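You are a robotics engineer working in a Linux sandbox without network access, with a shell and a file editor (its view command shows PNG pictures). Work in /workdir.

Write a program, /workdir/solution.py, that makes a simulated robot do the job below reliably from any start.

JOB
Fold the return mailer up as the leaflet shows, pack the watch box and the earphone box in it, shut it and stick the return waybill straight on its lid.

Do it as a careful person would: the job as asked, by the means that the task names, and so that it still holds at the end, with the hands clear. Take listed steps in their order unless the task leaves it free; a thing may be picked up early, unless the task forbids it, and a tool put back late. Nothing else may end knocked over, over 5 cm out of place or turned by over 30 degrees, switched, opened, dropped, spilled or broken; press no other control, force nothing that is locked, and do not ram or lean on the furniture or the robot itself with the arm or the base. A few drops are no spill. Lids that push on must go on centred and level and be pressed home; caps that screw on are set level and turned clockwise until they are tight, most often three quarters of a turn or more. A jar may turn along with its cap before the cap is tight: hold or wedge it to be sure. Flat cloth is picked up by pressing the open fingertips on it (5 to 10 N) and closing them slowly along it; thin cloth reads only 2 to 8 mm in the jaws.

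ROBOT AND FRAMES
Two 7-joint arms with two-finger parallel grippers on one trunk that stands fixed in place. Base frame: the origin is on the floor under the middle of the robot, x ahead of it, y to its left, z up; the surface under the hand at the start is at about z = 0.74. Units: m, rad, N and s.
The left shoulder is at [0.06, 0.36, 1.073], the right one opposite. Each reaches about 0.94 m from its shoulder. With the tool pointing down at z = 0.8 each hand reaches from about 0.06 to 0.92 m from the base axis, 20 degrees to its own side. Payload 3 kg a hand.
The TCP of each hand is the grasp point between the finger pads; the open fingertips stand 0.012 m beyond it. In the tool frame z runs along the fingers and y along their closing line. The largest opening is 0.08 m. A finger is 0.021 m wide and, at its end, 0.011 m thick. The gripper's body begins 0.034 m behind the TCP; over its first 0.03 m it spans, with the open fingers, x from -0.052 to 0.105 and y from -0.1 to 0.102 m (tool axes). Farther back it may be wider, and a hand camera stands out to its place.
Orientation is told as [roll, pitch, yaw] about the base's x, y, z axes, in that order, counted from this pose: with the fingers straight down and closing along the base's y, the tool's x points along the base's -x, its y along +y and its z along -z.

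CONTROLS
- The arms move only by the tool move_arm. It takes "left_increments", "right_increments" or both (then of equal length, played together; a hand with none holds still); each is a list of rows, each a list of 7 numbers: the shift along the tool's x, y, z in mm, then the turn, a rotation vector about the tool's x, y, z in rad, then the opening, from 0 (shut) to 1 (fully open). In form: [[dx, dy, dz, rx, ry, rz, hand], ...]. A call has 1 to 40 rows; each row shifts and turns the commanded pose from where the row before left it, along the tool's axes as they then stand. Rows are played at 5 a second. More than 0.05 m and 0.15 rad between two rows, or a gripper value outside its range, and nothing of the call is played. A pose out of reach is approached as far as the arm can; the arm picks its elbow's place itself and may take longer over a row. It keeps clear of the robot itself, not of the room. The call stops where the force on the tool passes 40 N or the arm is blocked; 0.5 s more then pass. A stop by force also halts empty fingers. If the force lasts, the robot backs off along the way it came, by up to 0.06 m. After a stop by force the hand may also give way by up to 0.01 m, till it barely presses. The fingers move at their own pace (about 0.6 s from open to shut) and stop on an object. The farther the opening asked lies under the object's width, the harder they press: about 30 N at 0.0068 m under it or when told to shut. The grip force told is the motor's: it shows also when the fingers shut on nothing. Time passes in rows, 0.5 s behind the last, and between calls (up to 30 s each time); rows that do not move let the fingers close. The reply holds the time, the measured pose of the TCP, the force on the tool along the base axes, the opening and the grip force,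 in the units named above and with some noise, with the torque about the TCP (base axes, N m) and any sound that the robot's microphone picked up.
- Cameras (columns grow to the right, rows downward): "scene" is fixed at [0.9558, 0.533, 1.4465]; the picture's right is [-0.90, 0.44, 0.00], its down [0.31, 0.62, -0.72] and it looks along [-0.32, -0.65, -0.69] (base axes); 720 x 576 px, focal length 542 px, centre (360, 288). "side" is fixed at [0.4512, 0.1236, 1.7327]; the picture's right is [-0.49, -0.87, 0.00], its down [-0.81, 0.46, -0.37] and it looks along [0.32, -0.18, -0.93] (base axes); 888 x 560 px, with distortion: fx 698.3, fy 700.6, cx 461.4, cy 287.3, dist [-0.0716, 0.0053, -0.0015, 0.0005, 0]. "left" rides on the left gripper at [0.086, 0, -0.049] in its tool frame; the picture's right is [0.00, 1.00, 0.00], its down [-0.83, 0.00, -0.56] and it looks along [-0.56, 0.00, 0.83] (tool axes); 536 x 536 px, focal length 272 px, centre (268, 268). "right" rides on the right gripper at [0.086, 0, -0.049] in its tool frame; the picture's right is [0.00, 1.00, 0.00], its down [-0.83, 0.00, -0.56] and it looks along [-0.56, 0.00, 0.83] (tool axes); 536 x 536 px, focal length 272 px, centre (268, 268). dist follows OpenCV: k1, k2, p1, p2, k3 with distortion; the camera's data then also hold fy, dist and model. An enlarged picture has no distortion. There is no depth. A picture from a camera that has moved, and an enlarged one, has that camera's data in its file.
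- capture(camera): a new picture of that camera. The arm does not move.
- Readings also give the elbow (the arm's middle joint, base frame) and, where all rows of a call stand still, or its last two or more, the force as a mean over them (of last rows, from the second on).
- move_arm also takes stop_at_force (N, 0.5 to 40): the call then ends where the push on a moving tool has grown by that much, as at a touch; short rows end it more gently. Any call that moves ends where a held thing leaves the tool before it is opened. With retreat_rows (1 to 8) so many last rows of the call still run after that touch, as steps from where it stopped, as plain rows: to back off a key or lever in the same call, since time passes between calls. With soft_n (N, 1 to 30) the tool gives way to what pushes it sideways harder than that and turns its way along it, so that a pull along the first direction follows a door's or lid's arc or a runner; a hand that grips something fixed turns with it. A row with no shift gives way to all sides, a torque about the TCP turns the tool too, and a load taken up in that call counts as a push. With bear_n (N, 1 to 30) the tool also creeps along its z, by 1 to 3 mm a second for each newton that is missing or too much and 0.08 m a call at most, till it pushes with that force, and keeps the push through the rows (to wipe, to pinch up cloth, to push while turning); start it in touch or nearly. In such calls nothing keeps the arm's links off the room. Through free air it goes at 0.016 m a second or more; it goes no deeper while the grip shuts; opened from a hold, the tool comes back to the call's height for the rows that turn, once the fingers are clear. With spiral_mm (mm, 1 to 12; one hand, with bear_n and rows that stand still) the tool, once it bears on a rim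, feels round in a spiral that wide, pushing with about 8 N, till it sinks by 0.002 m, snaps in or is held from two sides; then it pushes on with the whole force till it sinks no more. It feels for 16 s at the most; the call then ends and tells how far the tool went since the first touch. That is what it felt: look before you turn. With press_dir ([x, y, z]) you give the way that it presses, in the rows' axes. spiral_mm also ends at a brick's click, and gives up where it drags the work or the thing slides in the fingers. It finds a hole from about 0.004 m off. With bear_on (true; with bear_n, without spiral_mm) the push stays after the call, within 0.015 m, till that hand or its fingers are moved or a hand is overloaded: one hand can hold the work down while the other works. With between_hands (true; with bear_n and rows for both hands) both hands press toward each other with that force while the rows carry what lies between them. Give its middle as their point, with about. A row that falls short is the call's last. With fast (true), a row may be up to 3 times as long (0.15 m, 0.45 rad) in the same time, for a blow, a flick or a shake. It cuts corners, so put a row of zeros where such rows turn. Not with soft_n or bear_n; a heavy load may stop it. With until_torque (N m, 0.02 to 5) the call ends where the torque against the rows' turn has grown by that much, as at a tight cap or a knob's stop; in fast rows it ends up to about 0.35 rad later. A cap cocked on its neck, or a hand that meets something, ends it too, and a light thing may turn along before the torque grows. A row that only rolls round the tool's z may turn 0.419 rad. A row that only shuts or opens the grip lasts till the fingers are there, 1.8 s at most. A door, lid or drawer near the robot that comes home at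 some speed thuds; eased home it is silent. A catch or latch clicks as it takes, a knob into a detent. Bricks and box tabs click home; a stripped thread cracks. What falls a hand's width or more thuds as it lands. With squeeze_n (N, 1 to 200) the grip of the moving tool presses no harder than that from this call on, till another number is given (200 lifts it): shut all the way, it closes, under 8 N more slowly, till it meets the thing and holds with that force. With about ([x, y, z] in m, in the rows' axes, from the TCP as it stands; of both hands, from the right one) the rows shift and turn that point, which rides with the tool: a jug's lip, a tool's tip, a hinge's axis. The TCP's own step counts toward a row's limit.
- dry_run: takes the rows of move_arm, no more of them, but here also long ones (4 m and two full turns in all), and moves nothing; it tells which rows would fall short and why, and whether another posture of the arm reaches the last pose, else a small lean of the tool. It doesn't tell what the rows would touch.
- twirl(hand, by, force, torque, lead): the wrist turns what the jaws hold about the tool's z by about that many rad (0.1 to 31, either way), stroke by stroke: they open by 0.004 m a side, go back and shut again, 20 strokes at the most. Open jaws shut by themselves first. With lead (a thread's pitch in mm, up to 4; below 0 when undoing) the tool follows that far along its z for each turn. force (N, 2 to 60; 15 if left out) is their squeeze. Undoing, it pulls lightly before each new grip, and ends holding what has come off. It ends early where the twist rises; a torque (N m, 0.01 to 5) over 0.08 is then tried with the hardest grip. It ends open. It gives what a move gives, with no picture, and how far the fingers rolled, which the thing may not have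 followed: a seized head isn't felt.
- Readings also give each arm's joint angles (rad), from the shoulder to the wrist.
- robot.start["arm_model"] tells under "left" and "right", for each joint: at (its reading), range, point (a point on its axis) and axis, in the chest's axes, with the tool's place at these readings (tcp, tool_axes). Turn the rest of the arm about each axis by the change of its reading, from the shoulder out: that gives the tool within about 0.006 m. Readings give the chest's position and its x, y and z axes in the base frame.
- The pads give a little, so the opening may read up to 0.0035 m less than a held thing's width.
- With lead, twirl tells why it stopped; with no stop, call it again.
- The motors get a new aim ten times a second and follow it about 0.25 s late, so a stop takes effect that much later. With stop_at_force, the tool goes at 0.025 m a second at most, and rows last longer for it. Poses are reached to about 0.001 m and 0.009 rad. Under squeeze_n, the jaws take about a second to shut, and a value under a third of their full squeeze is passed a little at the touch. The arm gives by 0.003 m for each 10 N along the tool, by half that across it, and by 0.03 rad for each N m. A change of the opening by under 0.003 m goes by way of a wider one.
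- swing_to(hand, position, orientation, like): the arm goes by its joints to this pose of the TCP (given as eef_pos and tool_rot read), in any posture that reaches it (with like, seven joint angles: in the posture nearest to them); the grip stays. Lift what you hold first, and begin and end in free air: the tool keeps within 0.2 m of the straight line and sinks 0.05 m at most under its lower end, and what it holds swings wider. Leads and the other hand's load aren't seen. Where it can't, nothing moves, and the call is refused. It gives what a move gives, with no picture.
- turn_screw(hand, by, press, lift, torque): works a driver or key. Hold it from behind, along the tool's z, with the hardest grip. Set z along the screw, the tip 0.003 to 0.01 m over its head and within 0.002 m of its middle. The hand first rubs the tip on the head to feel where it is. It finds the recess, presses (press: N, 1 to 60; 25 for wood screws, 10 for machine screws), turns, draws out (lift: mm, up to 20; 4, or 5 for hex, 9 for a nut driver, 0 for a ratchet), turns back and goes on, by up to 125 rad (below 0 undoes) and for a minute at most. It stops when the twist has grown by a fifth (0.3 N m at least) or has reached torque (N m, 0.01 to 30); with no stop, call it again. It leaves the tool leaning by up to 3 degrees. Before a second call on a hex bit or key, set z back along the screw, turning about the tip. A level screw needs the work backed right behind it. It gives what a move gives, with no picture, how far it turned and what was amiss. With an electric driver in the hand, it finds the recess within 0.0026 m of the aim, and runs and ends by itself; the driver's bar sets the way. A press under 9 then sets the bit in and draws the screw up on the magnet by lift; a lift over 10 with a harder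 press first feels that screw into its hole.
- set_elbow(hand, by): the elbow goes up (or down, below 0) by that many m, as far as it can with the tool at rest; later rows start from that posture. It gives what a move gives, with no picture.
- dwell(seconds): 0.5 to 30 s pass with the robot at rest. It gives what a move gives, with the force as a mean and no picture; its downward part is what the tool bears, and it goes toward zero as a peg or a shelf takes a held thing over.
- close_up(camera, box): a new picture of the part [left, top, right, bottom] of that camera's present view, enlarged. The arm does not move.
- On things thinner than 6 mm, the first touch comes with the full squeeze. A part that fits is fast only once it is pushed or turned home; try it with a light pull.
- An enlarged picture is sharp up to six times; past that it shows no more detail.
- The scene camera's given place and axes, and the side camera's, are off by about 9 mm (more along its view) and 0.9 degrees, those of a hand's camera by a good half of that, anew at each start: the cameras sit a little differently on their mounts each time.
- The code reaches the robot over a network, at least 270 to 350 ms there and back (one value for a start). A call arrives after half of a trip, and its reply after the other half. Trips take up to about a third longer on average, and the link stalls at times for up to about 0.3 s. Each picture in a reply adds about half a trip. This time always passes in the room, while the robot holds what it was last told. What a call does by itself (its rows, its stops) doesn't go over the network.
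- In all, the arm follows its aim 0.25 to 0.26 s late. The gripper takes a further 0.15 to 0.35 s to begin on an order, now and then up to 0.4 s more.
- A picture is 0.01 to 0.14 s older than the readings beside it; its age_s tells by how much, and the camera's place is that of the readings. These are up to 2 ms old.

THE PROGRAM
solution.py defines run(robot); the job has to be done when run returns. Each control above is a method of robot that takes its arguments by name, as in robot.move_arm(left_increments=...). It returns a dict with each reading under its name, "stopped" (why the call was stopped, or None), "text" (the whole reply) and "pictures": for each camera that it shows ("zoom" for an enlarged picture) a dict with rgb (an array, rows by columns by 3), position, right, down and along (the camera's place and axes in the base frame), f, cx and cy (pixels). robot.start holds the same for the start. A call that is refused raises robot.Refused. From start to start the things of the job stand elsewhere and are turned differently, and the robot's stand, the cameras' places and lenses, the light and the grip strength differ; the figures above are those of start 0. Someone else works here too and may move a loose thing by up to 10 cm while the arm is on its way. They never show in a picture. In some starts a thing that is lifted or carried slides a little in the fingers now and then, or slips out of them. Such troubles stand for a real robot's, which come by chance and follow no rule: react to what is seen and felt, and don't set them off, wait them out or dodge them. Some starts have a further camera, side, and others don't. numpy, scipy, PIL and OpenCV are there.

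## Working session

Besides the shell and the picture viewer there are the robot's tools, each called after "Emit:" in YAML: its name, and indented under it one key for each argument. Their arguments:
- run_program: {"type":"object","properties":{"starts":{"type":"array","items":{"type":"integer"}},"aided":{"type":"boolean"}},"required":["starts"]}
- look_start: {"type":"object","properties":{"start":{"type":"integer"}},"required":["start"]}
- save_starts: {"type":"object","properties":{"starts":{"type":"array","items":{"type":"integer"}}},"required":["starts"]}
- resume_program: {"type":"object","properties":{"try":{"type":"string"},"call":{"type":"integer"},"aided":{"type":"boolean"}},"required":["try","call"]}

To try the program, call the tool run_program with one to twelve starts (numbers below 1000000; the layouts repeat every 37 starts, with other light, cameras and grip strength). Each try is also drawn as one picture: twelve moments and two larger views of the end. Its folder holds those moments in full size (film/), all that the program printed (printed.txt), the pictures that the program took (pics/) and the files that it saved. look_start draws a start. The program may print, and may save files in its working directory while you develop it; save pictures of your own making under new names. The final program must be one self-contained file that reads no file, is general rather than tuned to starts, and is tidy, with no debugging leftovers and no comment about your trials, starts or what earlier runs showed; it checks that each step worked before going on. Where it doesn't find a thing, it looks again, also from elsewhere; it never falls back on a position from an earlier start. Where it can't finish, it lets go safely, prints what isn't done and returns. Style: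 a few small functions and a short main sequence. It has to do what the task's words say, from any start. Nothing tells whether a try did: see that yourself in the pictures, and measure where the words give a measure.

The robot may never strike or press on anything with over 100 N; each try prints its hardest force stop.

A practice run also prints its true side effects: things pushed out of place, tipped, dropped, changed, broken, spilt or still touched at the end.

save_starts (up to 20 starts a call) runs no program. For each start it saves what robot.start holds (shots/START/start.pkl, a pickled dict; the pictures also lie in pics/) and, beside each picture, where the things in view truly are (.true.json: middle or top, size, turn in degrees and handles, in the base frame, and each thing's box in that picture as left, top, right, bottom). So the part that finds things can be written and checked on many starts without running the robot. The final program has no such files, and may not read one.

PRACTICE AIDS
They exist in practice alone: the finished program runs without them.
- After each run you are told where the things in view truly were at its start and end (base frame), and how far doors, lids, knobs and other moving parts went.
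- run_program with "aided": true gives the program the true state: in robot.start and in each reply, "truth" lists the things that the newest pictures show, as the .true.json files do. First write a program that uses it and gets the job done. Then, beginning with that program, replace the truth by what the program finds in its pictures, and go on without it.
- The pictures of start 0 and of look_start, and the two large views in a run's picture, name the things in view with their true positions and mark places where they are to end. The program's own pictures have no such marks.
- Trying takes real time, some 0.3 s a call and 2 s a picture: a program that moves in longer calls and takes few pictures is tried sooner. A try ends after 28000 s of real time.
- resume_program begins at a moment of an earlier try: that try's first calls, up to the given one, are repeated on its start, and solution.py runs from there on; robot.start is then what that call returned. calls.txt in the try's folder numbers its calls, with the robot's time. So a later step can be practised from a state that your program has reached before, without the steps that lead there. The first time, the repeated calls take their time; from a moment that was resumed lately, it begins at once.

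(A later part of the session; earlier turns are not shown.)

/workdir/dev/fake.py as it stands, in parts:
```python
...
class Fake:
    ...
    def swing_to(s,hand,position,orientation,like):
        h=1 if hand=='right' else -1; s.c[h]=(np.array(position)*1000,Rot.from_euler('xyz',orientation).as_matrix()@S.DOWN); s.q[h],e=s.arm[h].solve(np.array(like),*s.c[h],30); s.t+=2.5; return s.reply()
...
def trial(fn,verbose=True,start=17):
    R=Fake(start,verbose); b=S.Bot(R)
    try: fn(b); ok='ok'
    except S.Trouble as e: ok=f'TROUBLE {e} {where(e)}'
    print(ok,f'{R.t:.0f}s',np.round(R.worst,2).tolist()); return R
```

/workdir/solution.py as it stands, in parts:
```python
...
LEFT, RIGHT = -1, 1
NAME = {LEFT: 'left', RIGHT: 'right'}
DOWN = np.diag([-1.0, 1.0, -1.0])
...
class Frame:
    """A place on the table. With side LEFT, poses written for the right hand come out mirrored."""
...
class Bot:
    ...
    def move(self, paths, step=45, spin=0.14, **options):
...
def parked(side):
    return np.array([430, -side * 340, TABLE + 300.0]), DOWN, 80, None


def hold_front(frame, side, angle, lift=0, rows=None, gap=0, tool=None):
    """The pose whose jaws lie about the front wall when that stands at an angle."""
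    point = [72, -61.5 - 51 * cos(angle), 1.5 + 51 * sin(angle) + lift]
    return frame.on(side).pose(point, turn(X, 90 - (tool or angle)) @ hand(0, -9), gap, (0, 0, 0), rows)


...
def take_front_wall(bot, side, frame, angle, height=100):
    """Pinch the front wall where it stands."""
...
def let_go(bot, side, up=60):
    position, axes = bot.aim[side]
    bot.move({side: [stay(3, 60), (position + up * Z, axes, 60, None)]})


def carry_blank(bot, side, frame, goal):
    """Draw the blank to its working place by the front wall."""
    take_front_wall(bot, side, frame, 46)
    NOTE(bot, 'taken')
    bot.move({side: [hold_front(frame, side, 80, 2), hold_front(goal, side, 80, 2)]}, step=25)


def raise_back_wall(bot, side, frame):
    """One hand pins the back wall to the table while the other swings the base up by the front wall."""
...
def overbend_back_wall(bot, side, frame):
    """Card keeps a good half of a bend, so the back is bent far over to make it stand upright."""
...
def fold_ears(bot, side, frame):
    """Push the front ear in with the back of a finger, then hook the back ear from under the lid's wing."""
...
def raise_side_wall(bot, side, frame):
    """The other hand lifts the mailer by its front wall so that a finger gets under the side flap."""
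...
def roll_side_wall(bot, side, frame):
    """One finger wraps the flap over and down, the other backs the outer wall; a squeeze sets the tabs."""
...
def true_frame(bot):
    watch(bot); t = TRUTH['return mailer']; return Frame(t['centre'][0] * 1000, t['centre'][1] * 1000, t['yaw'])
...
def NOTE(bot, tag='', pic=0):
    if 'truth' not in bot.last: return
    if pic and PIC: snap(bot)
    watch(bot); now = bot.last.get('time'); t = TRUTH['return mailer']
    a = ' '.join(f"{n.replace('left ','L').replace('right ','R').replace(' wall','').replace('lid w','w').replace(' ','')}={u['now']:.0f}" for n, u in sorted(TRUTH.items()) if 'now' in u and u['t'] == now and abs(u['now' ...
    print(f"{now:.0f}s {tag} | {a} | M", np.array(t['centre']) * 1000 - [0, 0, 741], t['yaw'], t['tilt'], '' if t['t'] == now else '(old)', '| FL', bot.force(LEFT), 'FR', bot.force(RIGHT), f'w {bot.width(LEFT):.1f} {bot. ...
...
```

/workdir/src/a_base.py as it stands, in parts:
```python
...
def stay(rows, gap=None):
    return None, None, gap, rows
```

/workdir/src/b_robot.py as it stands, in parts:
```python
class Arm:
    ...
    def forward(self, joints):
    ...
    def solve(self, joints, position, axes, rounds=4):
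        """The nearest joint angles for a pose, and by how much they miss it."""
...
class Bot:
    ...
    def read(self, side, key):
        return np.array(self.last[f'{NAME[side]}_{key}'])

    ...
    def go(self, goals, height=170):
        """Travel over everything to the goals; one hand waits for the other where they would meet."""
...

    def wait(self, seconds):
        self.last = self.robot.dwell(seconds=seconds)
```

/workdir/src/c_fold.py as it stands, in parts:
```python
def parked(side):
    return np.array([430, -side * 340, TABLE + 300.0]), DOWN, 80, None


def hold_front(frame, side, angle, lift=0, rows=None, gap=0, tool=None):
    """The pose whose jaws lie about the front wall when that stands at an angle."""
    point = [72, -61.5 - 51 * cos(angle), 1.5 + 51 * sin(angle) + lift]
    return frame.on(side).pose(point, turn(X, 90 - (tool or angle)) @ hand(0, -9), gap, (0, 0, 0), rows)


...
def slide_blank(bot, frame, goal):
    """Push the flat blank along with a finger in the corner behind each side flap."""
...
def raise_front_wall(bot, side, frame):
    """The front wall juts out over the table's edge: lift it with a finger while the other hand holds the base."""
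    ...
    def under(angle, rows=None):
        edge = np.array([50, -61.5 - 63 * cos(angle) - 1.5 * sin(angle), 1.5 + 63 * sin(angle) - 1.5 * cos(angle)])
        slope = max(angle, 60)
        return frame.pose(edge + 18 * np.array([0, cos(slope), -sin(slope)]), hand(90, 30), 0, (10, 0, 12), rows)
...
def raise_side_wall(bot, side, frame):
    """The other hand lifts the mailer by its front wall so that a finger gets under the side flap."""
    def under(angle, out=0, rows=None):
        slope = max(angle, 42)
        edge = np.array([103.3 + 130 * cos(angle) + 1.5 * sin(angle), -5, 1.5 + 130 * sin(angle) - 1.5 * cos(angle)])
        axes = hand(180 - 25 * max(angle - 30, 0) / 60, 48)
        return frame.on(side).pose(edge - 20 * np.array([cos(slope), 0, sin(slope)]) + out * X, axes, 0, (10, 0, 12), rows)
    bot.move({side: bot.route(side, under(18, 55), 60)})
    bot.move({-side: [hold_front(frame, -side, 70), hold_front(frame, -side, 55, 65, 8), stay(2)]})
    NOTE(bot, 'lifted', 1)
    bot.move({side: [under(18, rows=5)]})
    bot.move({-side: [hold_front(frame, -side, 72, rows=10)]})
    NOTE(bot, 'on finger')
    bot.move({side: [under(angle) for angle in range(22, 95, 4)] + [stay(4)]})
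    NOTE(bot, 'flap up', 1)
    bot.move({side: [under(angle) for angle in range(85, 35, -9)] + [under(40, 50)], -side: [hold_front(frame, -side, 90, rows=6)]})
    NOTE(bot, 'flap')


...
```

```bash
cd /workdir; python3 - <<'E'
s=open('src/b_robot.py').read()
s=s.replace('''    def wait(self''','''    def settle(self, side, like):
        """Swing the elbow toward a posture; the hand ends where it is."""
        position, axes = self.aim[side]
        joints, _ = self.arm[side].solve(np.array(like, float), position, axes, 30)
        self.last = self.robot.swing_to(hand=NAME[side], position=(position / 1000).tolist(), like=joints.tolist(),
                                        orientation=Rotation.from_matrix(axes @ DOWN).as_euler('xyz').tolist())

    def wait(self''')
open('src/b_robot.py','w').write(s)
E
./mk; cat > /tmp/t3.py <<'E'
import sys; sys.path.insert(0,'/workdir/dev')
from fake import *
from solution import *
for like in ([0,-.5,0,2.6,0,1,0],[-.6,-.3,.7,2.6,0,1,0],[-1,.3,1.1,2.6,-.5,1,0],[-1,.7,1.2,2.6,-.8,1,0]):
  for W in (Frame(470,0,-90),Frame(470,-90,-90),Frame(550,-50,-90)):
    def f(bot):
        bot.go({s:parked(s) for s in NAME}); [bot.settle(s,like) for s in NAME]
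        if W.y==0: print(bot.read(1,'joint angles').round(2),bot.arm[1].forward(bot.read(1,'joint angles'))[2][3].round())
        edge=Frame(W.x-40,W.y,-90)
        carry_blank(bot,LEFT,edge,W); raise_back_wall(bot,LEFT,W); overbend_back_wall(bot,LEFT,W)
    print('--',like,W.x,W.y); trial(f,1)
E
python3 /tmp/t3.py | cut -c1-190
```

```text
-- [0, -0.5, 0, 2.6, 0, 1, 0] 470 0
[ 0.  -0.5  0.   2.7  0.   1.   0. ] [ -24. -359. 1389.]
TROUBLE the arms cannot make this move carry_blank:304>take_front_wall:291 7s [0.37, 239.26]
-- [0, -0.5, 0, 2.6, 0, 1, 0] 470 -90
48s raise_back_wall:324 room (0.64, 'l2') clear 192 ['neck', 'linkB'] fast 0.36 [0.3, 0.5, 0.4, 2.3, -1.7, 0.3, 0.7] [0.3, 0.6, -0.3, 2.0, 0.5, 1.0, -3.4]
55s overbend_back_wall:335 room (0.23, 'r7') clear 118 ['body', 'body'] fast 0.4 [0.3, 0.8, 0.4, 1.4, -0.6, 0.8, 0.9] [0.5, 0.3, -0.2, 2.6, 1.0, 0.4, -2.3]
65s overbend_back_wall:338 room (0.7, 'l4') clear 25 ['body', 'linkB'] fast 0.09 [0.3, 0.4, 0.7, 2.3, -0.1, 0.6, 1.0] [0.4, 0.4, -0.2, 2.5, 1.2, 0.3, -2.5]
76s overbend_back_wall:341 room (0.74, 'l4') clear 26 ['body', 'linkB'] fast 0.09 [0.2, 0.4, 0.5, 1.7, -0.4, 1.0, 0.9] [0.4, 0.4, -0.2, 2.5, 1.2, 0.3, -2.5]
ok 78s [0.19, 25.09]
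-- [0, -0.5, 0, 2.6, 0, 1, 0] 550 -50
17s carry_blank:306 room (0.67, 'l4') clear 258 ['neck', 'body'] fast 0.36 [-0.0, 0.6, 0.6, 2.3, -1.1, 0.3, -0.1] [0.0, -0.5, 0.0, 2.7, 0.0, 1.0, 0.0]
48s raise_back_wall:324 room (0.67, 'l2') clear 203 ['plug', 'body'] fast 0.5 [0.4, 0.5, 0.2, 2.3, -1.6, 0.1, 0.5] [0.1, 0.8, -0.1, 1.6, 0.4, 1.1, -3.3]
ok 78s [0.25, 34.35]
-- [-0.6, -0.3, 0.7, 2.6, 0, 1, 0] 470 0
[-0.5 -0.6  0.5  2.7  0.3  1.  -0.2] [ -24. -271. 1376.]
11s carry_blank:304>take_front_wall:291 room (0.06, 'l4') clear 276 ['fore', 'linkD'] fast 0.28 [-1.2, -0.5, 2.1, 2.9, -0.1, -0.4, -0.4] [-0.5, -0.6, 0.5, 2.7, 0.3, 1.0, -0.2]
15s carry_blank:304>take_front_wall:292 room (0.01, 'l6') clear 252 ['elbow', 'elbow'] fast 0.05 [-1.4, -0.6, 2.3, 2.8, -0.2, -0.5, -0.3] [-0.5, -0.6, 0.5, 2.7, 0.3, 1.0, -0.2]
TROUBLE the arms cannot make this move carry_blank:306 15s [0.01, 239.26]
-- [-0.6, -0.3, 0.7, 2.6, 0, 1, 0] 470 -90
TROUBLE the arms cannot make this move carry_blank:306 15s [0.19, 232.75]
-- [-0.6, -0.3, 0.7, 2.6, 0, 1, 0] 550 -50
TROUBLE the arms cannot make this move carry_blank:306 15s [0.16, 225.12]
-- [-1, 0.3, 1.1, 2.6, -0.5, 1, 0] 470 0
[-0.8 -0.7  0.8  2.6  0.6  1.1 -0.4] [ -16. -201. 1348.]
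11s carry_blank:304>take_front_wall:291 room (0.1, 'l4') clear 237 ['elbow', 'elbow'] fast 0.32 [-1.3, -0.4, 2.4, 2.9, 0.2, -0.4, -0.7] [-0.8, -0.7, 0.8, 2.6, 0.5, 1.1, -0.4]
15s carry_blank:304>take_front_wall:292 room (0.01, 'l6') clear 200 ['elbow', 'elbow'] fast 0.05 [-1.5, -0.5, 2.5, 2.8, 0.1, -0.5, -0.6] [-0.8, -0.7, 0.8, 2.6, 0.5, 1.1, -0.4]
TROUBLE the arms cannot make this move carry_blank:306 15s [0.01, 200.04]
-- [-1, 0.3, 1.1, 2.6, -0.5, 1, 0] 470 -90
TROUBLE the arms cannot make this move carry_blank:306 15s [0.21, 185.17]
-- [-1, 0.3, 1.1, 2.6, -0.5, 1, 0] 550 -50
TROUBLE the arms cannot make this move carry_blank:306 15s [0.17, 204.78]
-- [-1, 0.7, 1.2, 2.6, -0.8, 1, 0] 470 0
[-2.2  0.8  2.3  2.6 -0.6  1.2  0.6] [   8. -546. 1336.]
15s carry_blank:304>take_front_wall:292 room (0.14, 'l3') clear 297 ['wrist', 'body'] fast 0.08 [-1.9, -0.4, 2.7, 2.5, -2.5, 0.2, 1.7] [-2.2, 0.8, 2.3, 2.6, -0.6, 1.2, 0.6]
TROUBLE the arms cannot make this move carry_blank:306 15s [0.14, 239.26]
-- [-1, 0.7, 1.2, 2.6, -0.8, 1, 0] 470 -90
17s carry_blank:306 room (0.0, 'l6') clear 226 ['wrist', 'body'] fast 0.24 [-1.7, -0.8, 2.3, 2.0, -1.9, -0.6, 1.4] [-2.2, 0.8, 2.3, 2.6, -0.6, 1.2, 0.6]
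TROUBLE the arms cannot make this move raise_back_wall:318 27s [0.0, 123.65]
-- [-1, 0.7, 1.2, 2.6, -0.8, 1, 0] 550 -50
11s carry_blank:304>take_front_wall:291 room (0.12, 'l6') clear 270 ['plug', 'body'] fast 0.32 [-1.3, -0.8, 2.0, 2.5, -1.1, -0.5, 0.5] [-2.2, 0.8, 2.3, 2.6, -0.6, 1.2, 0.6]
15s carry_blank:304>take_front_wall:292 room (0.0, 'l6') clear 280 ['neck', 'body'] fast 0.04 [-1.4, -0.9, 2.0, 2.5, -1.0, -0.6, 0.5] [-2.2, 0.8, 2.3, 2.6, -0.6, 1.2, 0.6]
TROUBLE the arms cannot make this move carry_blank:306 15s [0.0, 239.26]
```

```bash
cd /workdir; sed -i 's/point = \[72, -61.5 - 51/point = [76, -61.5 - 51/; s/@ hand(0, -9), gap/@ hand(0), gap/; s/np.array(\[430, -side \* 340, TABLE + 300.0\])/np.array([500, -side * 330, TABLE + 240.0])/' src/c_fold.py; ./mk; cat > /tmp/t3.py <<'E'
import sys; sys.path.insert(0,'/workdir/dev')
from fake import *
from solution import *
for E in (305,370,470):
  for y in (0,-60,-130):
    W=Frame(np.clip(E+165,470,550),y,-90)
    def f(bot):
        edge=Frame(E+92,W.y,-90); slide_blank(bot,Frame(E+150,y,-90),edge); raise_front_wall(bot,LEFT,edge)
        carry_blank(bot,LEFT,edge,W); raise_back_wall(bot,LEFT,W); overbend_back_wall(bot,LEFT,W)
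    print('--',E,y); trial(f,1)
E
python3 /tmp/t3.py | cut -c1-190
```

```text
-- 305 0
11s slide_blank:267 room (0.14, 'r7') clear 123 ['cam', 'cam'] fast 0.02 [0.5, 0.4, -0.0, 2.5, 0.0, 0.2, 1.8] [0.3, 0.4, 0.1, 2.5, -0.1, 0.2, 1.9]
36s raise_front_wall:283 room (0.39, 'l4') clear 17 ['body', 'cam'] fast 0.04 [0.6, 0.3, 0.4, 2.6, -1.8, 0.6, -0.4] [0.2, 0.7, 0.4, 2.1, 0.0, 0.9, 0.6]
49s carry_blank:306 room (0.36, 'l4') clear 276 ['neck', 'linkA'] fast 0.35 [0.3, 0.3, 0.3, 2.5, -1.0, 0.2, -0.0] [-0.2, -0.2, 0.3, 2.5, 0.1, 0.8, 0.0]
80s raise_back_wall:324 room (0.49, 'l4') clear 188 ['plug', 'body'] fast 0.48 [0.6, 0.3, -0.0, 2.5, -1.6, 0.2, 0.6] [-0.2, 0.6, 0.3, 2.0, 0.1, 0.9, -3.0]
ok 110s [0.14, 17.33]
-- 305 -60
11s slide_blank:267 room (0.14, 'l7') clear 123 ['cam', 'cam'] fast 0.02 [0.6, 0.5, -0.0, 2.4, 0.0, 0.2, 1.9] [0.2, 0.4, 0.0, 2.6, -0.1, 0.1, 1.8]
36s raise_front_wall:283 room (0.53, 'l4') clear 17 ['body', 'cam'] fast 0.04 [0.7, 0.4, 0.4, 2.5, -1.7, 0.6, -0.5] [0.2, 0.6, 0.4, 2.2, 0.1, 0.8, 0.5]
80s raise_back_wall:324 room (0.61, 'l4') clear 185 ['neck', 'linkA'] fast 0.37 [0.6, 0.4, 0.1, 2.4, -1.4, 0.3, 0.5] [-0.1, 0.6, 0.2, 2.0, 0.2, 0.9, -3.2]
ok 110s [0.14, 17.33]
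-- 305 -130
4s slide_blank:264 room (0.09, 'l7') clear 123 ['cam', 'cam'] fast 0.14 [0.6, 0.6, 0.0, 2.1, -0.0, 0.4, 2.0] [0.1, 0.5, 0.0, 2.4, -0.0, 0.3, 1.5]
7s slide_blank:265 room (0.09, 'l7') clear 123 ['cam', 'cam'] fast 0.0 [0.6, 0.6, 0.0, 2.1, -0.0, 0.4, 2.0] [0.1, 0.5, 0.0, 2.4, -0.0, 0.2, 1.6]
8s slide_blank:266 room (0.08, 'l7') clear 123 ['cam', 'cam'] fast 0.01 [0.6, 0.6, 0.0, 2.1, -0.0, 0.4, 2.0] [0.1, 0.5, 0.0, 2.4, -0.0, 0.2, 1.6]
11s slide_blank:267 room (0.02, 'l7') clear 123 ['cam', 'cam'] fast 0.02 [0.7, 0.5, 0.0, 2.3, -0.0, 0.3, 2.1] [0.1, 0.4, 0.0, 2.6, -0.1, 0.1, 1.6]
13s slide_blank:268 room (0.02, 'l7') clear 129 ['cam', 'cam'] fast 0.11 [0.6, 0.3, 0.0, 2.3, -0.0, 0.5, 2.0] [0.1, 0.1, 0.1, 2.7, -0.0, 0.4, 1.5]
21s raise_front_wall:281 room (0.04, 'l7') clear 38 ['neck', 'linkB'] fast 0.12 [0.7, 0.3, 0.6, 2.4, -1.3, 0.7, -0.8] [0.1, 0.1, 0.1, 2.7, -0.0, 0.4, 1.5]
36s raise_front_wall:283 room (0.7, 'l4') clear 17 ['body', 'cam'] fast 0.03 [0.7, 0.5, 0.5, 2.3, -1.5, 0.7, -0.7] [0.1, 0.5, 0.3, 2.3, 0.1, 0.8, 0.3]
ok 109s [0.02, 17.33]
-- 370 0
36s raise_front_wall:283 room (0.5, 'l4') clear 17 ['body', 'cam'] fast 0.04 [0.5, 0.4, 0.3, 2.5, -1.9, 0.5, -0.5] [0.2, 0.8, 0.4, 1.9, -0.0, 1.0, 0.6]
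49s carry_blank:306 room (0.47, 'l4') clear 266 ['neck', 'body'] fast 0.36 [0.2, 0.4, 0.4, 2.4, -0.9, 0.3, -0.2] [-0.2, -0.2, 0.3, 2.5, 0.1, 0.8, 0.0]
80s raise_back_wall:324 room (0.63, 'l4') clear 188 ['plug', 'body'] fast 0.45 [0.5, 0.4, 0.0, 2.4, -1.4, 0.2, 0.3] [-0.3, 0.8, 0.5, 1.7, -0.0, 1.0, -2.9]
ok 110s [0.25, 17.33]
-- 370 -60
36s raise_front_wall:283 room (0.62, 'l4') clear 17 ['body', 'cam'] fast 0.04 [0.5, 0.5, 0.4, 2.4, -1.7, 0.6, -0.6] [0.1, 0.7, 0.4, 2.0, 0.0, 0.9, 0.5]
ok 109s [0.24, 17.33]
-- 370 -130
11s slide_blank:267 room (0.12, 'l7') clear 123 ['cam', 'cam'] fast 0.02 [0.6, 0.6, -0.0, 2.1, 0.0, 0.4, 2.0] [0.1, 0.5, -0.0, 2.4, 0.0, 0.2, 1.5]
13s slide_blank:268 room (0.12, 'l7') clear 129 ['cam', 'cam'] fast 0.09 [0.6, 0.4, -0.0, 2.1, 0.0, 0.6, 1.9] [0.1, 0.2, -0.0, 2.5, 0.0, 0.5, 1.5]
21s raise_front_wall:281 room (0.13, 'l7') clear 35 ['neck', 'linkB'] fast 0.12 [0.6, 0.4, 0.5, 2.4, -1.3, 0.6, -0.9] [0.1, 0.2, -0.0, 2.5, 0.0, 0.5, 1.5]
36s raise_front_wall:283 room (0.79, 'l4') clear 17 ['body', 'cam'] fast 0.03 [0.6, 0.6, 0.4, 2.2, -1.6, 0.6, -0.8] [0.1, 0.6, 0.3, 2.1, 0.0, 0.9, 0.4]
87s overbend_back_wall:335 room (0.32, 'l4') clear 117 ['body', 'body'] fast 0.47 [0.6, 1.2, -0.1, 0.4, -0.1, 1.1, 0.6] [-0.2, 0.4, 0.3, 2.4, 0.5, 0.3, -2.0]
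TROUBLE the arms cannot make this move overbend_back_wall:336 87s [0.12, 17.33]
-- 470 0
36s raise_front_wall:283 room (0.69, 'l4') clear 17 ['body', 'cam'] fast 0.04 [0.4, 0.5, 0.3, 2.3, -1.9, 0.4, -0.7] [0.2, 1.0, 0.4, 1.5, -0.1, 1.2, 0.5]
49s carry_blank:306 room (0.66, 'l4') clear 261 ['neck', 'body'] fast 0.36 [0.2, 0.4, 0.3, 2.4, -0.9, 0.3, -0.3] [-0.2, -0.2, 0.3, 2.5, 0.1, 0.8, 0.0]
80s raise_back_wall:324 room (0.66, 'l4') clear 188 ['plug', 'body'] fast 0.43 [0.5, 0.4, -0.0, 2.4, -1.4, 0.2, 0.3] [-0.3, 0.9, 0.5, 1.6, -0.1, 1.1, -2.9]
ok 109s [0.36, 17.34]
-- 470 -60
36s raise_front_wall:283 room (0.8, 'l4') clear 17 ['body', 'cam'] fast 0.04 [0.4, 0.6, 0.3, 2.2, -1.7, 0.5, -0.8] [0.1, 0.9, 0.3, 1.6, -0.1, 1.2, 0.5]
ok 109s [0.34, 17.34]
-- 470 -130
36s raise_front_wall:283 room (0.96, 'l4') clear 17 ['body', 'cam'] fast 0.03 [0.5, 0.7, 0.4, 2.1, -1.6, 0.6, -1.0] [0.1, 0.8, 0.3, 1.7, -0.1, 1.1, 0.4]
TROUBLE the arms cannot make this move overbend_back_wall:335 81s [0.23, 17.34]
```

```bash
cd /workdir; cat > src/m.py <<'E'
def main(bot, first=0):
    edge = Frame(345 + 92, -30, -90); W = Frame(500, -30, -90); lead = LEFT
    bot.go({RIGHT: parked(RIGHT)}, 150)
    carry_blank(bot, lead, true_frame(bot), W); NOTE(bot, 'carried')
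    raise_back_wall(bot, lead, W)
    overbend_back_wall(bot, -lead, W)
E
./mk; cat > /tmp/t.py <<'E'
import sys; sys.path.insert(0,'/workdir/dev')
from fake import *
from solution import *
def seq(M,E,W):
    def f(bot):
        edge=S.Frame(E+92,W.y,-90); lead=LEFT if W.y<0 else RIGHT
        S.slide_blank(bot,M,edge); S.raise_front_wall(bot,lead,edge); S.carry_blank(bot,lead,edge,W); S.raise_back_wall(bot,lead,W); S.overbend_back_wall(bot,-lead,W)
        for side in (LEFT,RIGHT):
            bot.go({side:parked(side)},200)
            take_front_wall(bot,-side,W,64,100); bot.move({-side:[hold_front(W,-side,90)]})
            fold_ears(bot,side,W); raise_side_wall(bot,side,W); roll_side_wall(bot,side,W); let_go(bot,-side)
    return f
R=trial(seq(S.Frame(496,-49,-85),345,S.Frame(500,-30,-90)),1)
E
python3 /tmp/t.py
```

```text
36s raise_front_wall:283 room (0.52, 'l4') clear 17 ['body', 'cam'] fast 0.04 [0.5, 0.4, 0.4, 2.5, -1.8, 0.6, -0.6] [0.2, 0.7, 0.4, 2.0, 0.1, 0.9, 0.5]
80s raise_back_wall:324 room (0.61, 'l4') clear 188 ['plug', 'body'] fast 0.4 [0.5, 0.4, 0.1, 2.4, -1.4, 0.2, 0.4] [-0.2, 0.7, 0.3, 1.9, 0.1, 1.0, -3.1]
152s raise_side_wall:380 room (0.23, 'r4') clear 272 ['cam', 'block'] fast 0.46 [-0.6, 0.6, 0.6, 2.4, 1.1, 0.6, 0.5] [2.1, 0.7, -1.3, 2.8, -0.5, -0.3, -0.1]
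199s fold_ears:360 room (0.16, 'r4') clear 105 ['block', 'body'] fast 0.47 [0.2, 0.4, 0.5, 2.4, -0.5, 0.4, -0.5] [-0.3, 0.1, 0.6, 2.8, -0.7, 0.1, 1.0]
205s fold_ears:361 room (0.29, 'r4') clear 39 ['block', 'body'] fast 0.43 [0.2, 0.4, 0.5, 2.4, -0.5, 0.4, -0.5] [-0.1, 0.4, 0.4, 2.5, -1.1, 0.2, 1.4]
224s raise_side_wall:380 room (0.52, 'l4') clear 272 ['block', 'cam'] fast 0.39 [0.9, 0.2, -0.2, 2.5, -1.7, 0.4, 0.8] [-1.1, 0.8, 0.9, 2.4, 0.5, 0.5, 0.8]
234s raise_side_wall:385 room (0.05, 'r6') clear 112 ['block', 'body'] fast 0.08 [0.7, 0.4, -0.1, 2.4, -1.2, 0.2, 0.2] [-1.0, 1.2, 1.4, 2.6, 0.9, -0.5, 1.0]
ok 256s [0.05, 17.33]
```

Emit:
resume_program:
  try: "025_start17"
  call: 10
  aided: true

```text
start 17: the program ran to its end; ended at 132 s after 32 calls; force stops 0; side effects: none; picture: runs/030_start17/film.png
truly, at the start (base frame, m): return mailer middle [0.496, -0.049, 0.741], turned -85.0 degrees; watch box middle [0.57, 0.255, 0.749], turned -16.0 degrees; return mailer inside top [0.5, -0.049, 0.743], turned -85.0 degrees; earphone box middle [0.752, 0.164, 0.749], turned -120.0 degrees; return waybill middle [0.515, -0.358, 0.815], turned -88.0 degrees; return mailer left back ear middle [0.576, 0.086, 0.741], turned to 0.0 degrees (shut 90.0, open 0.0); return mailer left lid wing middle [0.67, 0.083, 0.741], turned to 0.0 degrees (shut 90.0, open 0.0); return mailer left inner wall middle [0.477, 0.154, 0.741], turned to 0.0 degrees (shut 90.0, open 0.0); return mailer left wall top middle [0.48, 0.12, 0.741], turned to 0.0 degrees (shut 90.0, open 0.0); return mailer left outer wall middle [0.484, 0.086, 0.741], turned to 0.0 degrees (shut 90.0, open 0.0); label feeder middle [0.547, -0.357, 0.777], turned -88.0 degrees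; return mailer right inner wall middle [0.514, -0.252, 0.741], turned to 0.0 degrees (shut 90.0, open 0.0); return mailer right wall top middle [0.511, -0.218, 0.741], turned to 0.0 degrees (shut 90.0, open 0.0); return mailer lid middle [0.68, -0.032, 0.741], turned to -0.0 degrees (shut 90.0, open 0.0); return mailer right outer wall middle [0.508, -0.183, 0.741], turned to 0.0 degrees (shut 90.0, open 0.0); return mailer back wall middle [0.589, -0.04, 0.741], turned to -0.0 degrees (shut 90.0, open 0.0)
truly, at the end (base frame, m): return mailer middle [0.481, -0.024, 0.742], turned -92.0 degrees; watch box middle [0.57, 0.255, 0.749], turned -16.0 degrees; return mailer inside top [0.485, -0.024, 0.743], turned -92.0 degrees; earphone box middle [0.752, 0.164, 0.749], turned -120.0 degrees; return waybill middle [0.507, -0.395, 0.815], turned -108.0 degrees; return mailer left lid wing middle [0.557, 0.089, 0.865], turned to 0.1 degrees (shut 90.0, open 0.0); return mailer tuck flap middle [0.552, -0.026, 0.951], turned to 1.5 degrees (shut 90.0, open 0.0); return mailer left back ear middle [0.553, 0.101, 0.771], turned to -1.0 degrees (shut 90.0, open 0.0); return mailer left inner wall middle [0.488, 0.18, 0.742], turned to 0.4 degrees (shut 90.0, open 0.0); return mailer left wall top middle [0.487, 0.146, 0.742], turned to -0.4 degrees (shut 90.0, open 0.0); return mailer left front ear middle [0.413, 0.106, 0.77], turned to 0.0 degrees (shut 90.0, open 0.0); return mailer left outer wall middle [0.486, 0.111, 0.742], turned to 0.0 degrees (shut 90.0, open 0.0); return mailer lid middle [0.553, -0.026, 0.864], turned to 9.8 degrees (shut 90.0, open 0.0); return mailer right lid wing middle [0.549, -0.142, 0.865], turned to 1.1 degrees (shut 90.0, open 0.0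); return mailer back wall middle [0.548, -0.026, 0.773], turned to 80.3 degrees (shut 90.0, open 0.0); return mailer front wall middle [0.409, -0.021, 0.771], turned to 69.3 degrees (shut 90.0, open 0.0)
truly, parts that move: return mailer left back ear turns from 90 (shut) to 0 (open) degrees: 0 at the start, -4.3 to 0.1 on the way, -1 at the end; return mailer left lid wing turns from 90 (shut) to 0 (open) degrees: 0 at the start, 0 to 0.1 on the way, 0.1 at the end; return mailer left inner wall turns from 90 (shut) to 0 (open) degrees: 0 at the start, 0 to 0.4 on the way, 0.4 at the end; return mailer left wall top turns from 90 (shut) to 0 (open) degrees: 0 at the start, -0.4 to 0 on the way, -0.4 at the end; return mailer left outer wall turns from 90 (shut) to 0 (open) degrees: 0 at the start, -0.2 to 0.2 on the way, 0 at the end; return mailer right inner wall turns from 90 (shut) to 0 (open) degrees: 0 at the start, 0 to 0 on the way, -0 at the end; return mailer right wall top turns from 90 (shut) to 0 (open) degrees: 0 at the start, 0 to 0.1 on the way, 0.1 at the end; return mailer lid turns from 90 (shut) to 0 (open) degrees: -0 at the start, -0.2 to 22.4 on the way, 9.8 at the end
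56s taken | front=60 | M [442. -35.   0.] -90.0 0  | FL [-0.7 -0.2  4.1] FR [-0.1 -0.  -0.1] w 2.7 79.7  [ 0.2  0.4  0.6  2.5 -1.8  0.5  0.9] [ 0.1 -0.2  0.   2.5  0.   0.8  0.1]
58s carried | front=79 | M [505. -28.   0.] -90.0 0  | FL [-1.6 -0.3  3.6] FR [ 0.5 -0.2 -0.4] w 2.6 79.7  [-0.   0.5  0.6  2.4 -1.1  0.4  0. ] [ 0.1 -0.2  0.   2.5  0.   0.8  0.1]
69s pinned | front=78 | M [505. -29.   1.] -90.0 0  | FL [ 1.4 -0.7  1.7] FR [-6.6 -2.1 17.7] w 2.7 0.2  [-0.   0.5  0.6  2.4 -1.1  0.4  0. ] [ 0.1  0.8  0.2  1.8  0.3  0.9 -3. ]
75s swung | back=82 front=32 | M [562. -26.  62.] -92.0 83  | FL [-1.7  0.2 -0.4] FR [-3.8  0.7 16.3] w 2.4 0.2  [-0.2  0.8  0.9  1.6 -0.4  1.4 -0.8] [ 0.1  0.8  0.2  1.8  0.3  0.9 -3. ]
83s down | front=79 | M [504. -27.   1.] -89.0 0  | FL [-1.  -0.6  1.8] FR [ 5.1  5.  -2.5] w 2.4 0.2  [ 0.   0.5  0.6  2.4 -1.1  0.4  0. ] [-0.   0.7  0.2  1.8  0.2  1.  -3.2]
97s back | front=69 | M [504. -29.   1.] -89.0 0  | FL [ 0.2 -0.4 -1.3] FR [ 3.1  3.4 -2.1] w 60.7 0.2  [ 0.2  0.2  0.5  2.5 -1.2  0.3  0.2] [-0.   0.7  0.2  1.8  0.2  1.  -3.2]
109s behind | back=37 front=69 | M [486. -24.   1.] -91.0 0  | FL [-3.4  0.7 13.2] FR [ 0.2 -0.1 -0.1] w 80.0 0.2  [ 0.2  0.5  0.3  2.4  0.7  0.2 -1.8] [ 0.8  0.7 -0.5  1.7  0.3  0.5  0.3]
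116s over | front=69 Lbackear=-3 lid=22 tuckflap=2 | M [481. -24.   1.] -92.0 0  | FL [-2.3  2.  13.1] FR [0.9 0.4 1.1] w 80.0 0.2  [ 0.2  0.5  0.3  2.4  0.7  0.2 -1.8] [ 1.1  0.2 -0.4  2.5  0.3  0.6  0.4]
130s back | back=80 front=69 lid=10 | M [481. -24.   1.] -92.0 0  | FL [-0.4  0.9 -0.8] FR [0.6 0.2 0.1] w 80.0 0.2  [ 0.2  0.   0.2  2.5  0.5  0.5 -1.6] [ 1.   0.3 -0.5  1.9  0.1  0.9  0.4]
```

View /workdir/runs/030_start17/film.png

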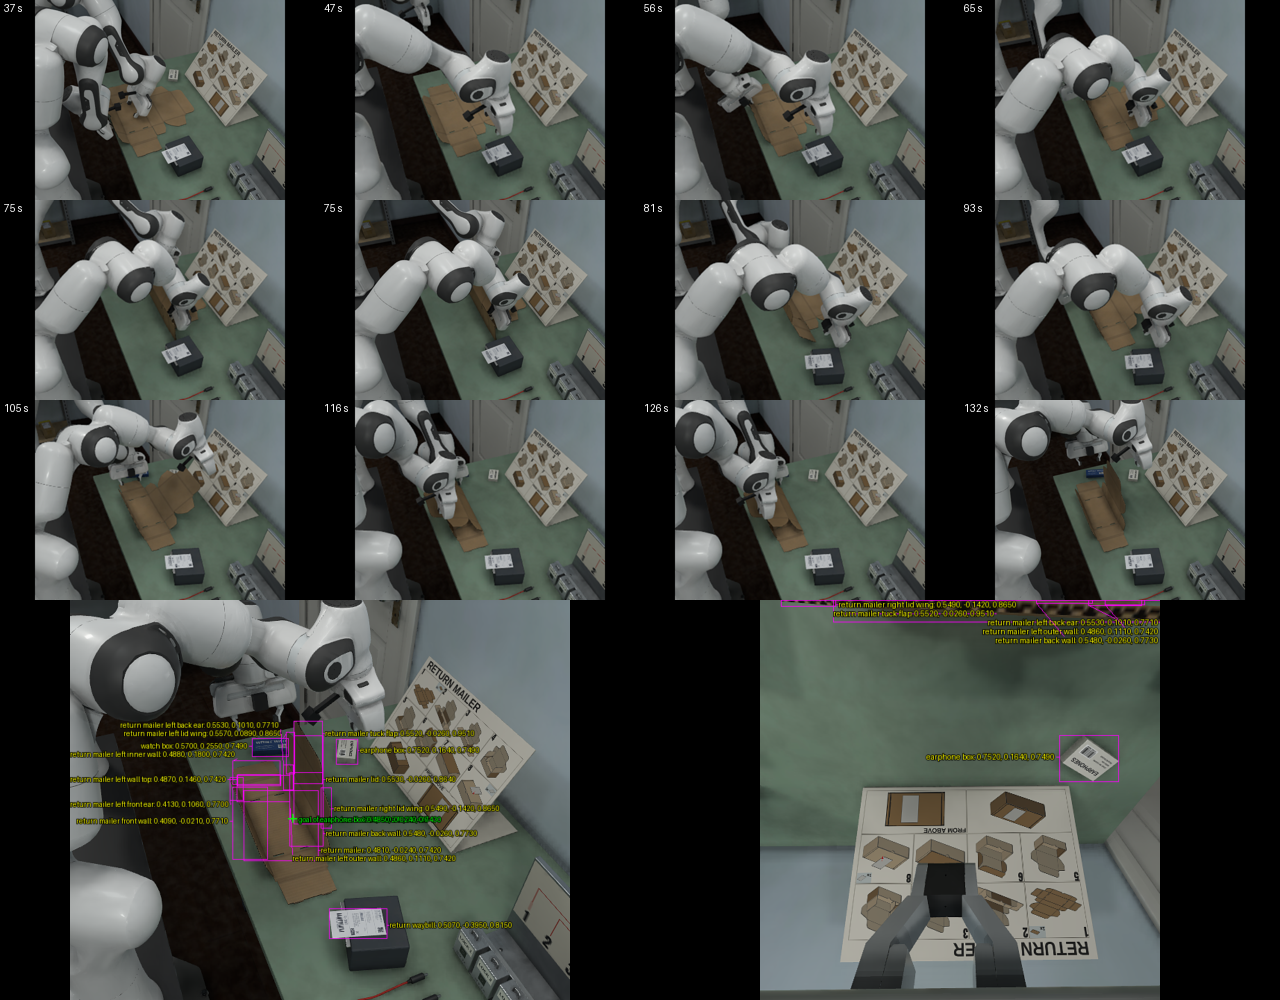

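```bash
cd /workdir; python3 - <<'E'
s=open('src/c_fold.py').read()
s=s.replace("hold_front(frame, -side, 55, 65, 8)","hold_front(frame, -side, 62, 70, 8)")
open('src/c_fold.py','w').write(s)
E
cat > src/m.py <<'E'
def main(bot, first=0):
    W = Frame(510, -10, -90); side = LEFT
    bot.go({s: parked(s) for s in NAME}, 270)
    take_front_wall(bot, -side, true_frame(bot), 68); NOTE(bot, 'taken')
    bot.move({-side: [hold_front(W, -side, 90, 2), hold_front(W, -side, 90)]}, step=15); NOTE(bot, 'held')
    fold_ears(bot, side, W); raise_side_wall(bot, side, W); roll_side_wall(bot, side, W); let_go(bot, -side); NOTE(bot, 'end', 1)
E
./mk; tail -3 runs/030_start17/calls.txt
```

```text
40 130.5 s move_arm
41 130.8 s close_up
42 131.3 s close_up
```

Emit:
resume_program:
  try: "030_start17"
  call: 40
  aided: true

```text
start 17: the program ran to its end; ended at 171 s after 17 calls; force stops 1, the hardest at 40 N; side effects: return box front is still touched; return watch is still touched; picture: runs/031_start17/film.png
truly, at the start (base frame, m): return mailer middle [0.496, -0.049, 0.741], turned -85.0 degrees; watch box middle [0.57, 0.255, 0.749], turned -16.0 degrees; return mailer inside top [0.5, -0.049, 0.743], turned -85.0 degrees; earphone box middle [0.752, 0.164, 0.749], turned -120.0 degrees; return waybill middle [0.515, -0.358, 0.815], turned -88.0 degrees; return mailer left back ear middle [0.576, 0.086, 0.741], turned to 0.0 degrees (shut 90.0, open 0.0); return mailer left lid wing middle [0.67, 0.083, 0.741], turned to 0.0 degrees (shut 90.0, open 0.0); return mailer left inner wall middle [0.477, 0.154, 0.741], turned to 0.0 degrees (shut 90.0, open 0.0); return mailer left wall top middle [0.48, 0.12, 0.741], turned to 0.0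 degrees (shut 90.0, open 0.0); return mailer left outer wall middle [0.484, 0.086, 0.741], turned to 0.0 degrees (shut 90.0, open 0.0); label feeder middle [0.547, -0.357, 0.777], turned -88.0 degrees; return mailer right inner wall middle [0.514, -0.252, 0.741], turned to 0.0 degrees (shut 90.0, open 0.0); return mailer right wall top middle [0.511, -0.218, 0.741], turned to 0.0 degrees (shut 90.0, open 0.0); return mailer lid middle [0.68, -0.032, 0.741], turned to -0.0 degrees (shut 90.0, open 0.0); return mailer right outer wall middle [0.508, -0.183, 0.741], turned to 0.0 degrees (shut 90.0, open 0.0); return mailer back wall middle [0.589, -0.04, 0.741], turned to -0.0 degrees (shut 90.0, open 0.0)
truly, at the end (base frame, m): return mailer middle [0.512, -0.011, 0.742], turned -90.0 degrees; watch box middle [0.57, 0.255, 0.749], turned -16.0 degrees; return mailer inside top [0.516, -0.011, 0.743], turned -90.0 degrees; earphone box middle [0.752, 0.164, 0.749], turned -120.0 degrees; return waybill middle [0.506, -0.395, 0.815], turned -108.0 degrees; return mailer right front ear middle [0.45, -0.138, 0.772], turned to 0.0 degrees (shut 90.0, open 0.0); return mailer front wall middle [0.45, -0.01, 0.773], turned to 89.4 degrees (shut 90.0, open 0.0); return mailer left inner wall middle [0.513, 0.194, 0.742], turned to 0.3 degrees (shut 90.0, open 0.0); return mailer right outer wall middle [0.512, -0.146, 0.742], turned to 0.4 degrees (shut 90.0, open 0.0); return mailer left wall top middle [0.512, 0.159, 0.742], turned to -0.4 degrees (shut 90.0, open 0.0); return mailer right wall top middle [0.512, -0.18, 0.742], turned to 0.0 degrees (shut 90.0, open 0.0); return mailer right back ear middle [0.581, -0.138, 0.771], turned to -0.9 degrees (shut 90.0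, open 0.0); return mailer right inner wall middle [0.512, -0.215, 0.742], turned to -0.0 degrees (shut 90.0, open 0.0); return mailer left outer wall middle [0.512, 0.124, 0.742], turned to 0.2 degrees (shut 90.0, open 0.0); return mailer back wall middle [0.581, -0.011, 0.772], turned to 75.8 degrees (shut 90.0, open 0.0); return mailer right lid wing middle [0.595, -0.126, 0.863], turned to 0.8 degrees (shut 90.0, open 0.0)
truly, parts that move: return mailer left back ear turns from 90 (shut) to 0 (open) degrees: 0 at the start, -4.2 to 108 on the way, 60.7 at the end; return mailer left lid wing turns from 90 (shut) to 0 (open) degrees: 0 at the start, -0.3 to 0.1 on the way, -0.2 at the end; return mailer left inner wall turns from 90 (shut) to 0 (open) degrees: 0 at the start, 0 to 0.4 on the way, 0.3 at the end; return mailer left wall top turns from 90 (shut) to 0 (open) degrees: 0 at the start, -0.4 to 0 on the way, -0.4 at the end; return mailer left outer wall turns from 90 (shut) to 0 (open) degrees: 0 at the start, -0.2 to 0.3 on the way, 0.2 at the end; return mailer right inner wall turns from 90 (shut) to 0 (open) degrees: 0 at the start, 0 to 0 on the way, -0 at the end; return mailer right wall top turns from 90 (shut) to 0 (open) degrees: 0 at the start, 0 to 0.1 on the way, 0 at the end; return mailer lid turns from 90 (shut) to 0 (open) degrees: -0 at the start, -0.2 to 22.2 on the way, 8 at the end
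141s taken | back=76 front=81 lid=9 | M [484. -25.   1.] -93.0 0  | FL [ 0.3 -0.2  0.4] FR [-0.1  0.2  0.2] w 80.1 2.6  [-0.2 -0.2  0.2  2.5  0.1  0.8  0. ] [ 1.   0.3 -0.3  2.6  0.   0.1 -0.8]
143s held | back=76 front=89 lid=9 | M [512. -11.   0.] -90.0 0  | FL [-0.4 -0.5 -0.1] FR [0.1 0.3 1.9] w 80.1 2.6  [-0.2 -0.2  0.2  2.5  0.1  0.8  0. ] [ 0.8  0.4 -0.1  2.5  0.1  0.3 -1. ]
151s front ear bent | back=75 front=89 Lfrontear=154 | M [512. -11.   1.] -90.0 0  | FL [ 0.5 -0.1  0. ] FR [-0.8 -0.2  0.4] w 80.1 2.6  [ 0.1  0.4  0.3  2.4 -0.9  0.3  1.3] [ 0.8  0.4 -0.1  2.5  0.1  0.3 -1. ]
158s front ear | back=72 front=89 Lfrontear=85 | M [512. -11.   1.] -90.0 0  | FL [-0.6  0.1  0. ] FR [-0.5  0.2  0.8] w 80.1 2.6  [-0.9  0.9  1.   2.4  0.8  0.2  0.7] [ 0.8  0.4 -0.1  2.5  0.1  0.3 -1. ]
164s back ear bent | back=88 front=90 Lbackear=108 Lfrontear=138 lid=8 | M [514. -13.   1.] -92.0 0  | FL [ 0.7  5.  -0.6] FR [-0.6 -5.1  0.6] w 45.1 2.6  [-0.9  1.4  1.2  2.4  0.9 -0.1  0.7] [ 0.7  0.4 -0.1  2.5  0.1  0.3 -1. ]
168s back ear | back=78 front=90 Lbackear=61 Lfrontear=85 | M [512. -10.   0.] -90.0 0  | FL [ 0.6  0.5 -0.8] FR [ 0.2 -0.2  0.1] w 68.6 2.6  [-1.   0.9  1.1  2.5  0.8  0.2  0.7] [ 0.8  0.4 -0.1  2.5  0.1  0.3 -1. ]
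TROUBLE stopped in row 4 (left hand): the force on the tool passed its limit at 40 N (the readings are from after the stop); the commanded pose is now the measured one ['main:457', 'raise_side_wall:379', 'wrapped:438', 'move:195']
171s  | back=76 front=89 | M [512. -11.   1.] -90.0 0  | FL [-0.1  0.1  1.9] FR [-0.2 -1.  -0.3] w 0.2 2.6  [-1.   0.7  0.9  2.4  0.7  0.5  0.7] [ 0.7  0.4 -0.1  2.5  0.1  0.3 -1. ]
time: 171.0
left_eef_pos: [0.5071, 0.2714, 0.7749]
left_tool_rot: [0.0, 0.846, 1.571]
left_contact_force: [-0.1, 0.1, 1.9]
left_torque: [0.02, 0.0, -0 ... sition: [0.0001, -0.0001, 1.073]
chest axes: [[1.0, 0.0, -0.0001], [0.0, 1.0, 0.0], [0.0001, 0.0, 1.0]]
stops so far: 1, the hardest at 40 N
stopped in row 4 (left hand): the force on the tool passed its limit at 40 N (the readings are from after the stop); the commanded pose is now the measured one
```

```bash
cd /workdir; python3 - <<'E'
s=open('src/c_fold.py').read()
s=s.replace("under(18, 55), 60)","under(28, 70), 60)").replace("hold_front(frame, -side, 62, 70, 8)","hold_front(frame, -side, 58, 100, 8)").replace("under(18, rows=5)","under(28, 15, 5)")
s=s.replace("bot.move({-side: [hold_front(frame, -side, 72, rows=10)]})","bot.move({-side: [hold_front(frame, -side, 66, 50, 5), hold_front(frame, -side, 74, rows=8)], side: [stay(5), under(28, rows=8)]})").replace("range(22, 95, 4)","range(32, 95, 4)")
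open('src/c_fold.py','w').write(s)
E
cat > src/m.py <<'E'
def main(bot, first=0):
    W = Frame(510, -10, -90); side = LEFT; bot.aim[-side] = hold_front(W, -side, 90)[:2]
    raise_side_wall(bot, side, W); roll_side_wall(bot, side, W); let_go(bot, -side); NOTE(bot, 'end', 1)
E
./mk; tail -5 runs/031_start17/calls.txt
```

```text
53 165.6 s close_up
54 168.0 s move_arm
55 168.4 s close_up
56 168.9 s close_up
57 171.0 s move_arm
```

Emit:
resume_program:
  try: "031_start17"
  call: 54
  aided: true

```text
start 17: the program ran to its end; ended at 203 s after 17 calls; force stops 1, the hardest at 45 N; side effects: return box front is still touched; return box left side is still touched; return box left inner is still touched; picture: runs/032_start17/film.png
truly, at the start (base frame, m): return mailer middle [0.496, -0.049, 0.741], turned -85.0 degrees; watch box middle [0.57, 0.255, 0.749], turned -16.0 degrees; return mailer inside top [0.5, -0.049, 0.743], turned -85.0 degrees; earphone box middle [0.752, 0.164, 0.749], turned -120.0 degrees; return waybill middle [0.515, -0.358, 0.815], turned -88.0 degrees; return mailer left back ear middle [0.576, 0.086, 0.741], turned to 0.0 degrees (shut 90.0, open 0.0); return mailer left lid wing middle [0.67, 0.083, 0.741], turned to 0.0 degrees (shut 90.0, open 0.0); return mailer left inner wall middle [0.477, 0.154, 0.741], turned to 0.0 degrees (shut 90.0, open 0.0); return mailer left wall top middle [0.48, 0.12, 0.741], turned to 0.0 degrees (shut 90.0, open 0.0); return mailer left outer wall middle [0.484, 0.086, 0.741], turned to 0.0 degrees (shut 90.0, open 0.0); label feeder middle [0.547, -0.357, 0.777], turned -88.0 degrees; return mailer right inner wall middle [0.514, -0.252, 0.741], turned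 to 0.0 degrees (shut 90.0, open 0.0); return mailer right wall top middle [0.511, -0.218, 0.741], turned to 0.0 degrees (shut 90.0, open 0.0); return mailer lid middle [0.68, -0.032, 0.741], turned to -0.0 degrees (shut 90.0, open 0.0); return mailer right outer wall middle [0.508, -0.183, 0.741], turned to 0.0 degrees (shut 90.0, open 0.0); return mailer back wall middle [0.589, -0.04, 0.741], turned to -0.0 degrees (shut 90.0, open 0.0)
truly, at the end (base frame, m): return mailer middle [0.513, -0.012, 0.742], turned -90.0 degrees; watch box middle [0.57, 0.255, 0.749], turned -16.0 degrees; return mailer inside top [0.517, -0.012, 0.743], turned -90.0 degrees; earphone box middle [0.752, 0.164, 0.749], turned -120.0 degrees; return waybill middle [0.506, -0.395, 0.815], turned -108.0 degrees; return mailer left inner wall middle [0.514, 0.06, 0.806], turned to 86.2 degrees (shut 90.0, open 0.0); return mailer left wall top middle [0.514, 0.091, 0.808], turned to 14.7 degrees (shut 90.0, open 0.0); return mailer left outer wall middle [0.514, 0.092, 0.773], turned to 89.5 degrees (shut 90.0, open 0.0); return mailer left front ear middle [0.48, 0.087, 0.772], turned to 93.9 degrees (shut 90.0, open 0.0); return mailer right front ear middle [0.451, -0.139, 0.772], turned to 0.0 degrees (shut 90.0, open 0.0); return mailer left back ear middle [0.562, 0.088, 0.78], turned to 90.0 degrees (shut 90.0, open 0.0); return mailer front wall middle [0.452, -0.011, 0.773], turned to 89.2 degrees (shut 90.0, open 0.0); return mailer right outer wall middle [0.513, -0.147, 0.742], turned to 0.2 degrees (shut 90.0, open 0.0); return mailer right wall top middle [0.512, -0.182, 0.742], turned to 0.0 degrees (shut 90.0, open 0.0); return mailer left lid wing middle [0.615, 0.103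, 0.859], turned to -0.2 degrees (shut 90.0, open 0.0); return mailer back wall middle [0.587, -0.012, 0.771], turned to 67.3 degrees (shut 90.0, open 0.0)
truly, parts that move: return mailer left back ear turns from 90 (shut) to 0 (open) degrees: 0 at the start, -1 to 107.4 on the way, 90 at the end; return mailer left lid wing turns from 90 (shut) to 0 (open) degrees: 0 at the start, -0.3 to 0.1 on the way, -0.2 at the end; return mailer left inner wall turns from 90 (shut) to 0 (open) degrees: 0 at the start, 0 to 91.3 on the way, 86.2 at the end; return mailer left wall top turns from 90 (shut) to 0 (open) degrees: 0 at the start, -0.4 to 16.2 on the way, 14.7 at the end; return mailer left outer wall turns from 90 (shut) to 0 (open) degrees: 0 at the start, 0 to 90.7 on the way, 89.5 at the end; return mailer right inner wall turns from 90 (shut) to 0 (open) degrees: 0 at the start, 0 to 0 on the way, -0 at the end; return mailer right wall top turns from 90 (shut) to 0 (open) degrees: 0 at the start, 0 to 0 on the way, 0 at the end; return mailer lid turns from 90 (shut) to 0 (open) degrees: -0 at the start, -0 to 9.9 on the way, 9.3 at the end
173s lifted | back=73 front=42 Lfrontear=84 | M [508. -12.  83.] -90.0 16  | FL [ 0.2 -0.3  0. ] FR [-0.1 -0.1 -0.4] w 0.2 2.7  [-1.   0.7  0.9  2.4  0.7  0.5  0.8] [ 2.2  0.5 -1.3  2.8  0.1 -0.1 -0.7]
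181s on finger | front=73 Lbackear=60 Lfrontear=84 Linner=8 Louter=18 Lwalltop=9 | M [512. -13.   1.] -91.0 0  | FL [-0.1  1.1 -0.5] FR [ 0.7 -1.3  1.1] w 0.2 2.7  [-0.9  0.8  1.   2.5  0.7  0.3  0.8] [ 1.2  0.4 -0.5  2.6 -0.1 -0.1 -0.7]
186s flap up | front=74 Lbackear=88 Lfrontear=89 Linner=6 Louter=87 Lwalltop=7 | M [511. -12.   1.] -90.0 0  | FL [-0.1  0.6 -0.1] FR [ 0.1 -0.8  0.1] w 0.2 2.7  [-0.9  1.2  1.4  2.6  0.9 -0.6  1. ] [ 1.2  0.4 -0.5  2.6 -0.1 -0.1 -0.7]
189s flap | back=66 front=89 Lbackear=63 Louter=42 | M [513. -12.   1.] -90.0 0  | FL [0.8 0.2 0.6] FR [-0.7 -1.1  0.1] w 0.2 2.7  [-1.1  0.7  1.1  2.5  0.7  0.4  0.8] [ 0.8  0.4 -0.1  2.5  0.1  0.3 -1. ]
199s over | back=65 front=89 Lbackear=91 Lfrontear=89 Linner=86 Louter=82 Lwalltop=16 | M [512. -11.   1.] -90.0 0  | FL [-1.  -2.   7.6] FR [ 0.1  1.2 -2.6] w 80.1 2.7  [-0.1  0.5  0.5  2.4 -0.4  0.1  0.8] [ 0.8  0.4 -0.1  2.5  0.1  0.3 -1. ]
TROUBLE stopped in row 7 (left hand): the force on the tool passed its limit at 45 N (the readings are from after the stop); the commanded pose is now the measured one ['main:454', 'roll_side_wall:402', 'wrapped:438', 'move:195']
202s  | back=67 front=89 Lbackear=106 Lfrontear=99 Linner=91 Louter=91 Lwalltop=9 | M [514. -13.   0.] -90.0 0  | FL [ 0.6  3.2 10.2] FR [-0.9 -7.2  0.5] w 40.3 2.7  [-0.1  0.5  0.5  2.4 -0.4  0.1  0.8] [ 0.8  0.4 -0.1  2.5  0.1  0.3 -1. ]
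time: 202.5
left_eef_pos: [0.5026, 0.0734, 0.8133]
left_tool_rot: [-0.222, -0.108, 0.005]
left_contact_force: [0.6, 3.2, 10.2]
left_torque: [-0.18, 0. ... ition: [-0.0002, -0.0001, 1.073]
chest axes: [[1.0, 0.0, 0.0002], [0.0, 1.0, 0.0], [-0.0002, 0.0, 1.0]]
stops so far: 1, the hardest at 45 N
stopped in row 7 (left hand): the force on the tool passed its limit at 45 N (the readings are from after the stop); the commanded pose is now the measured one
```

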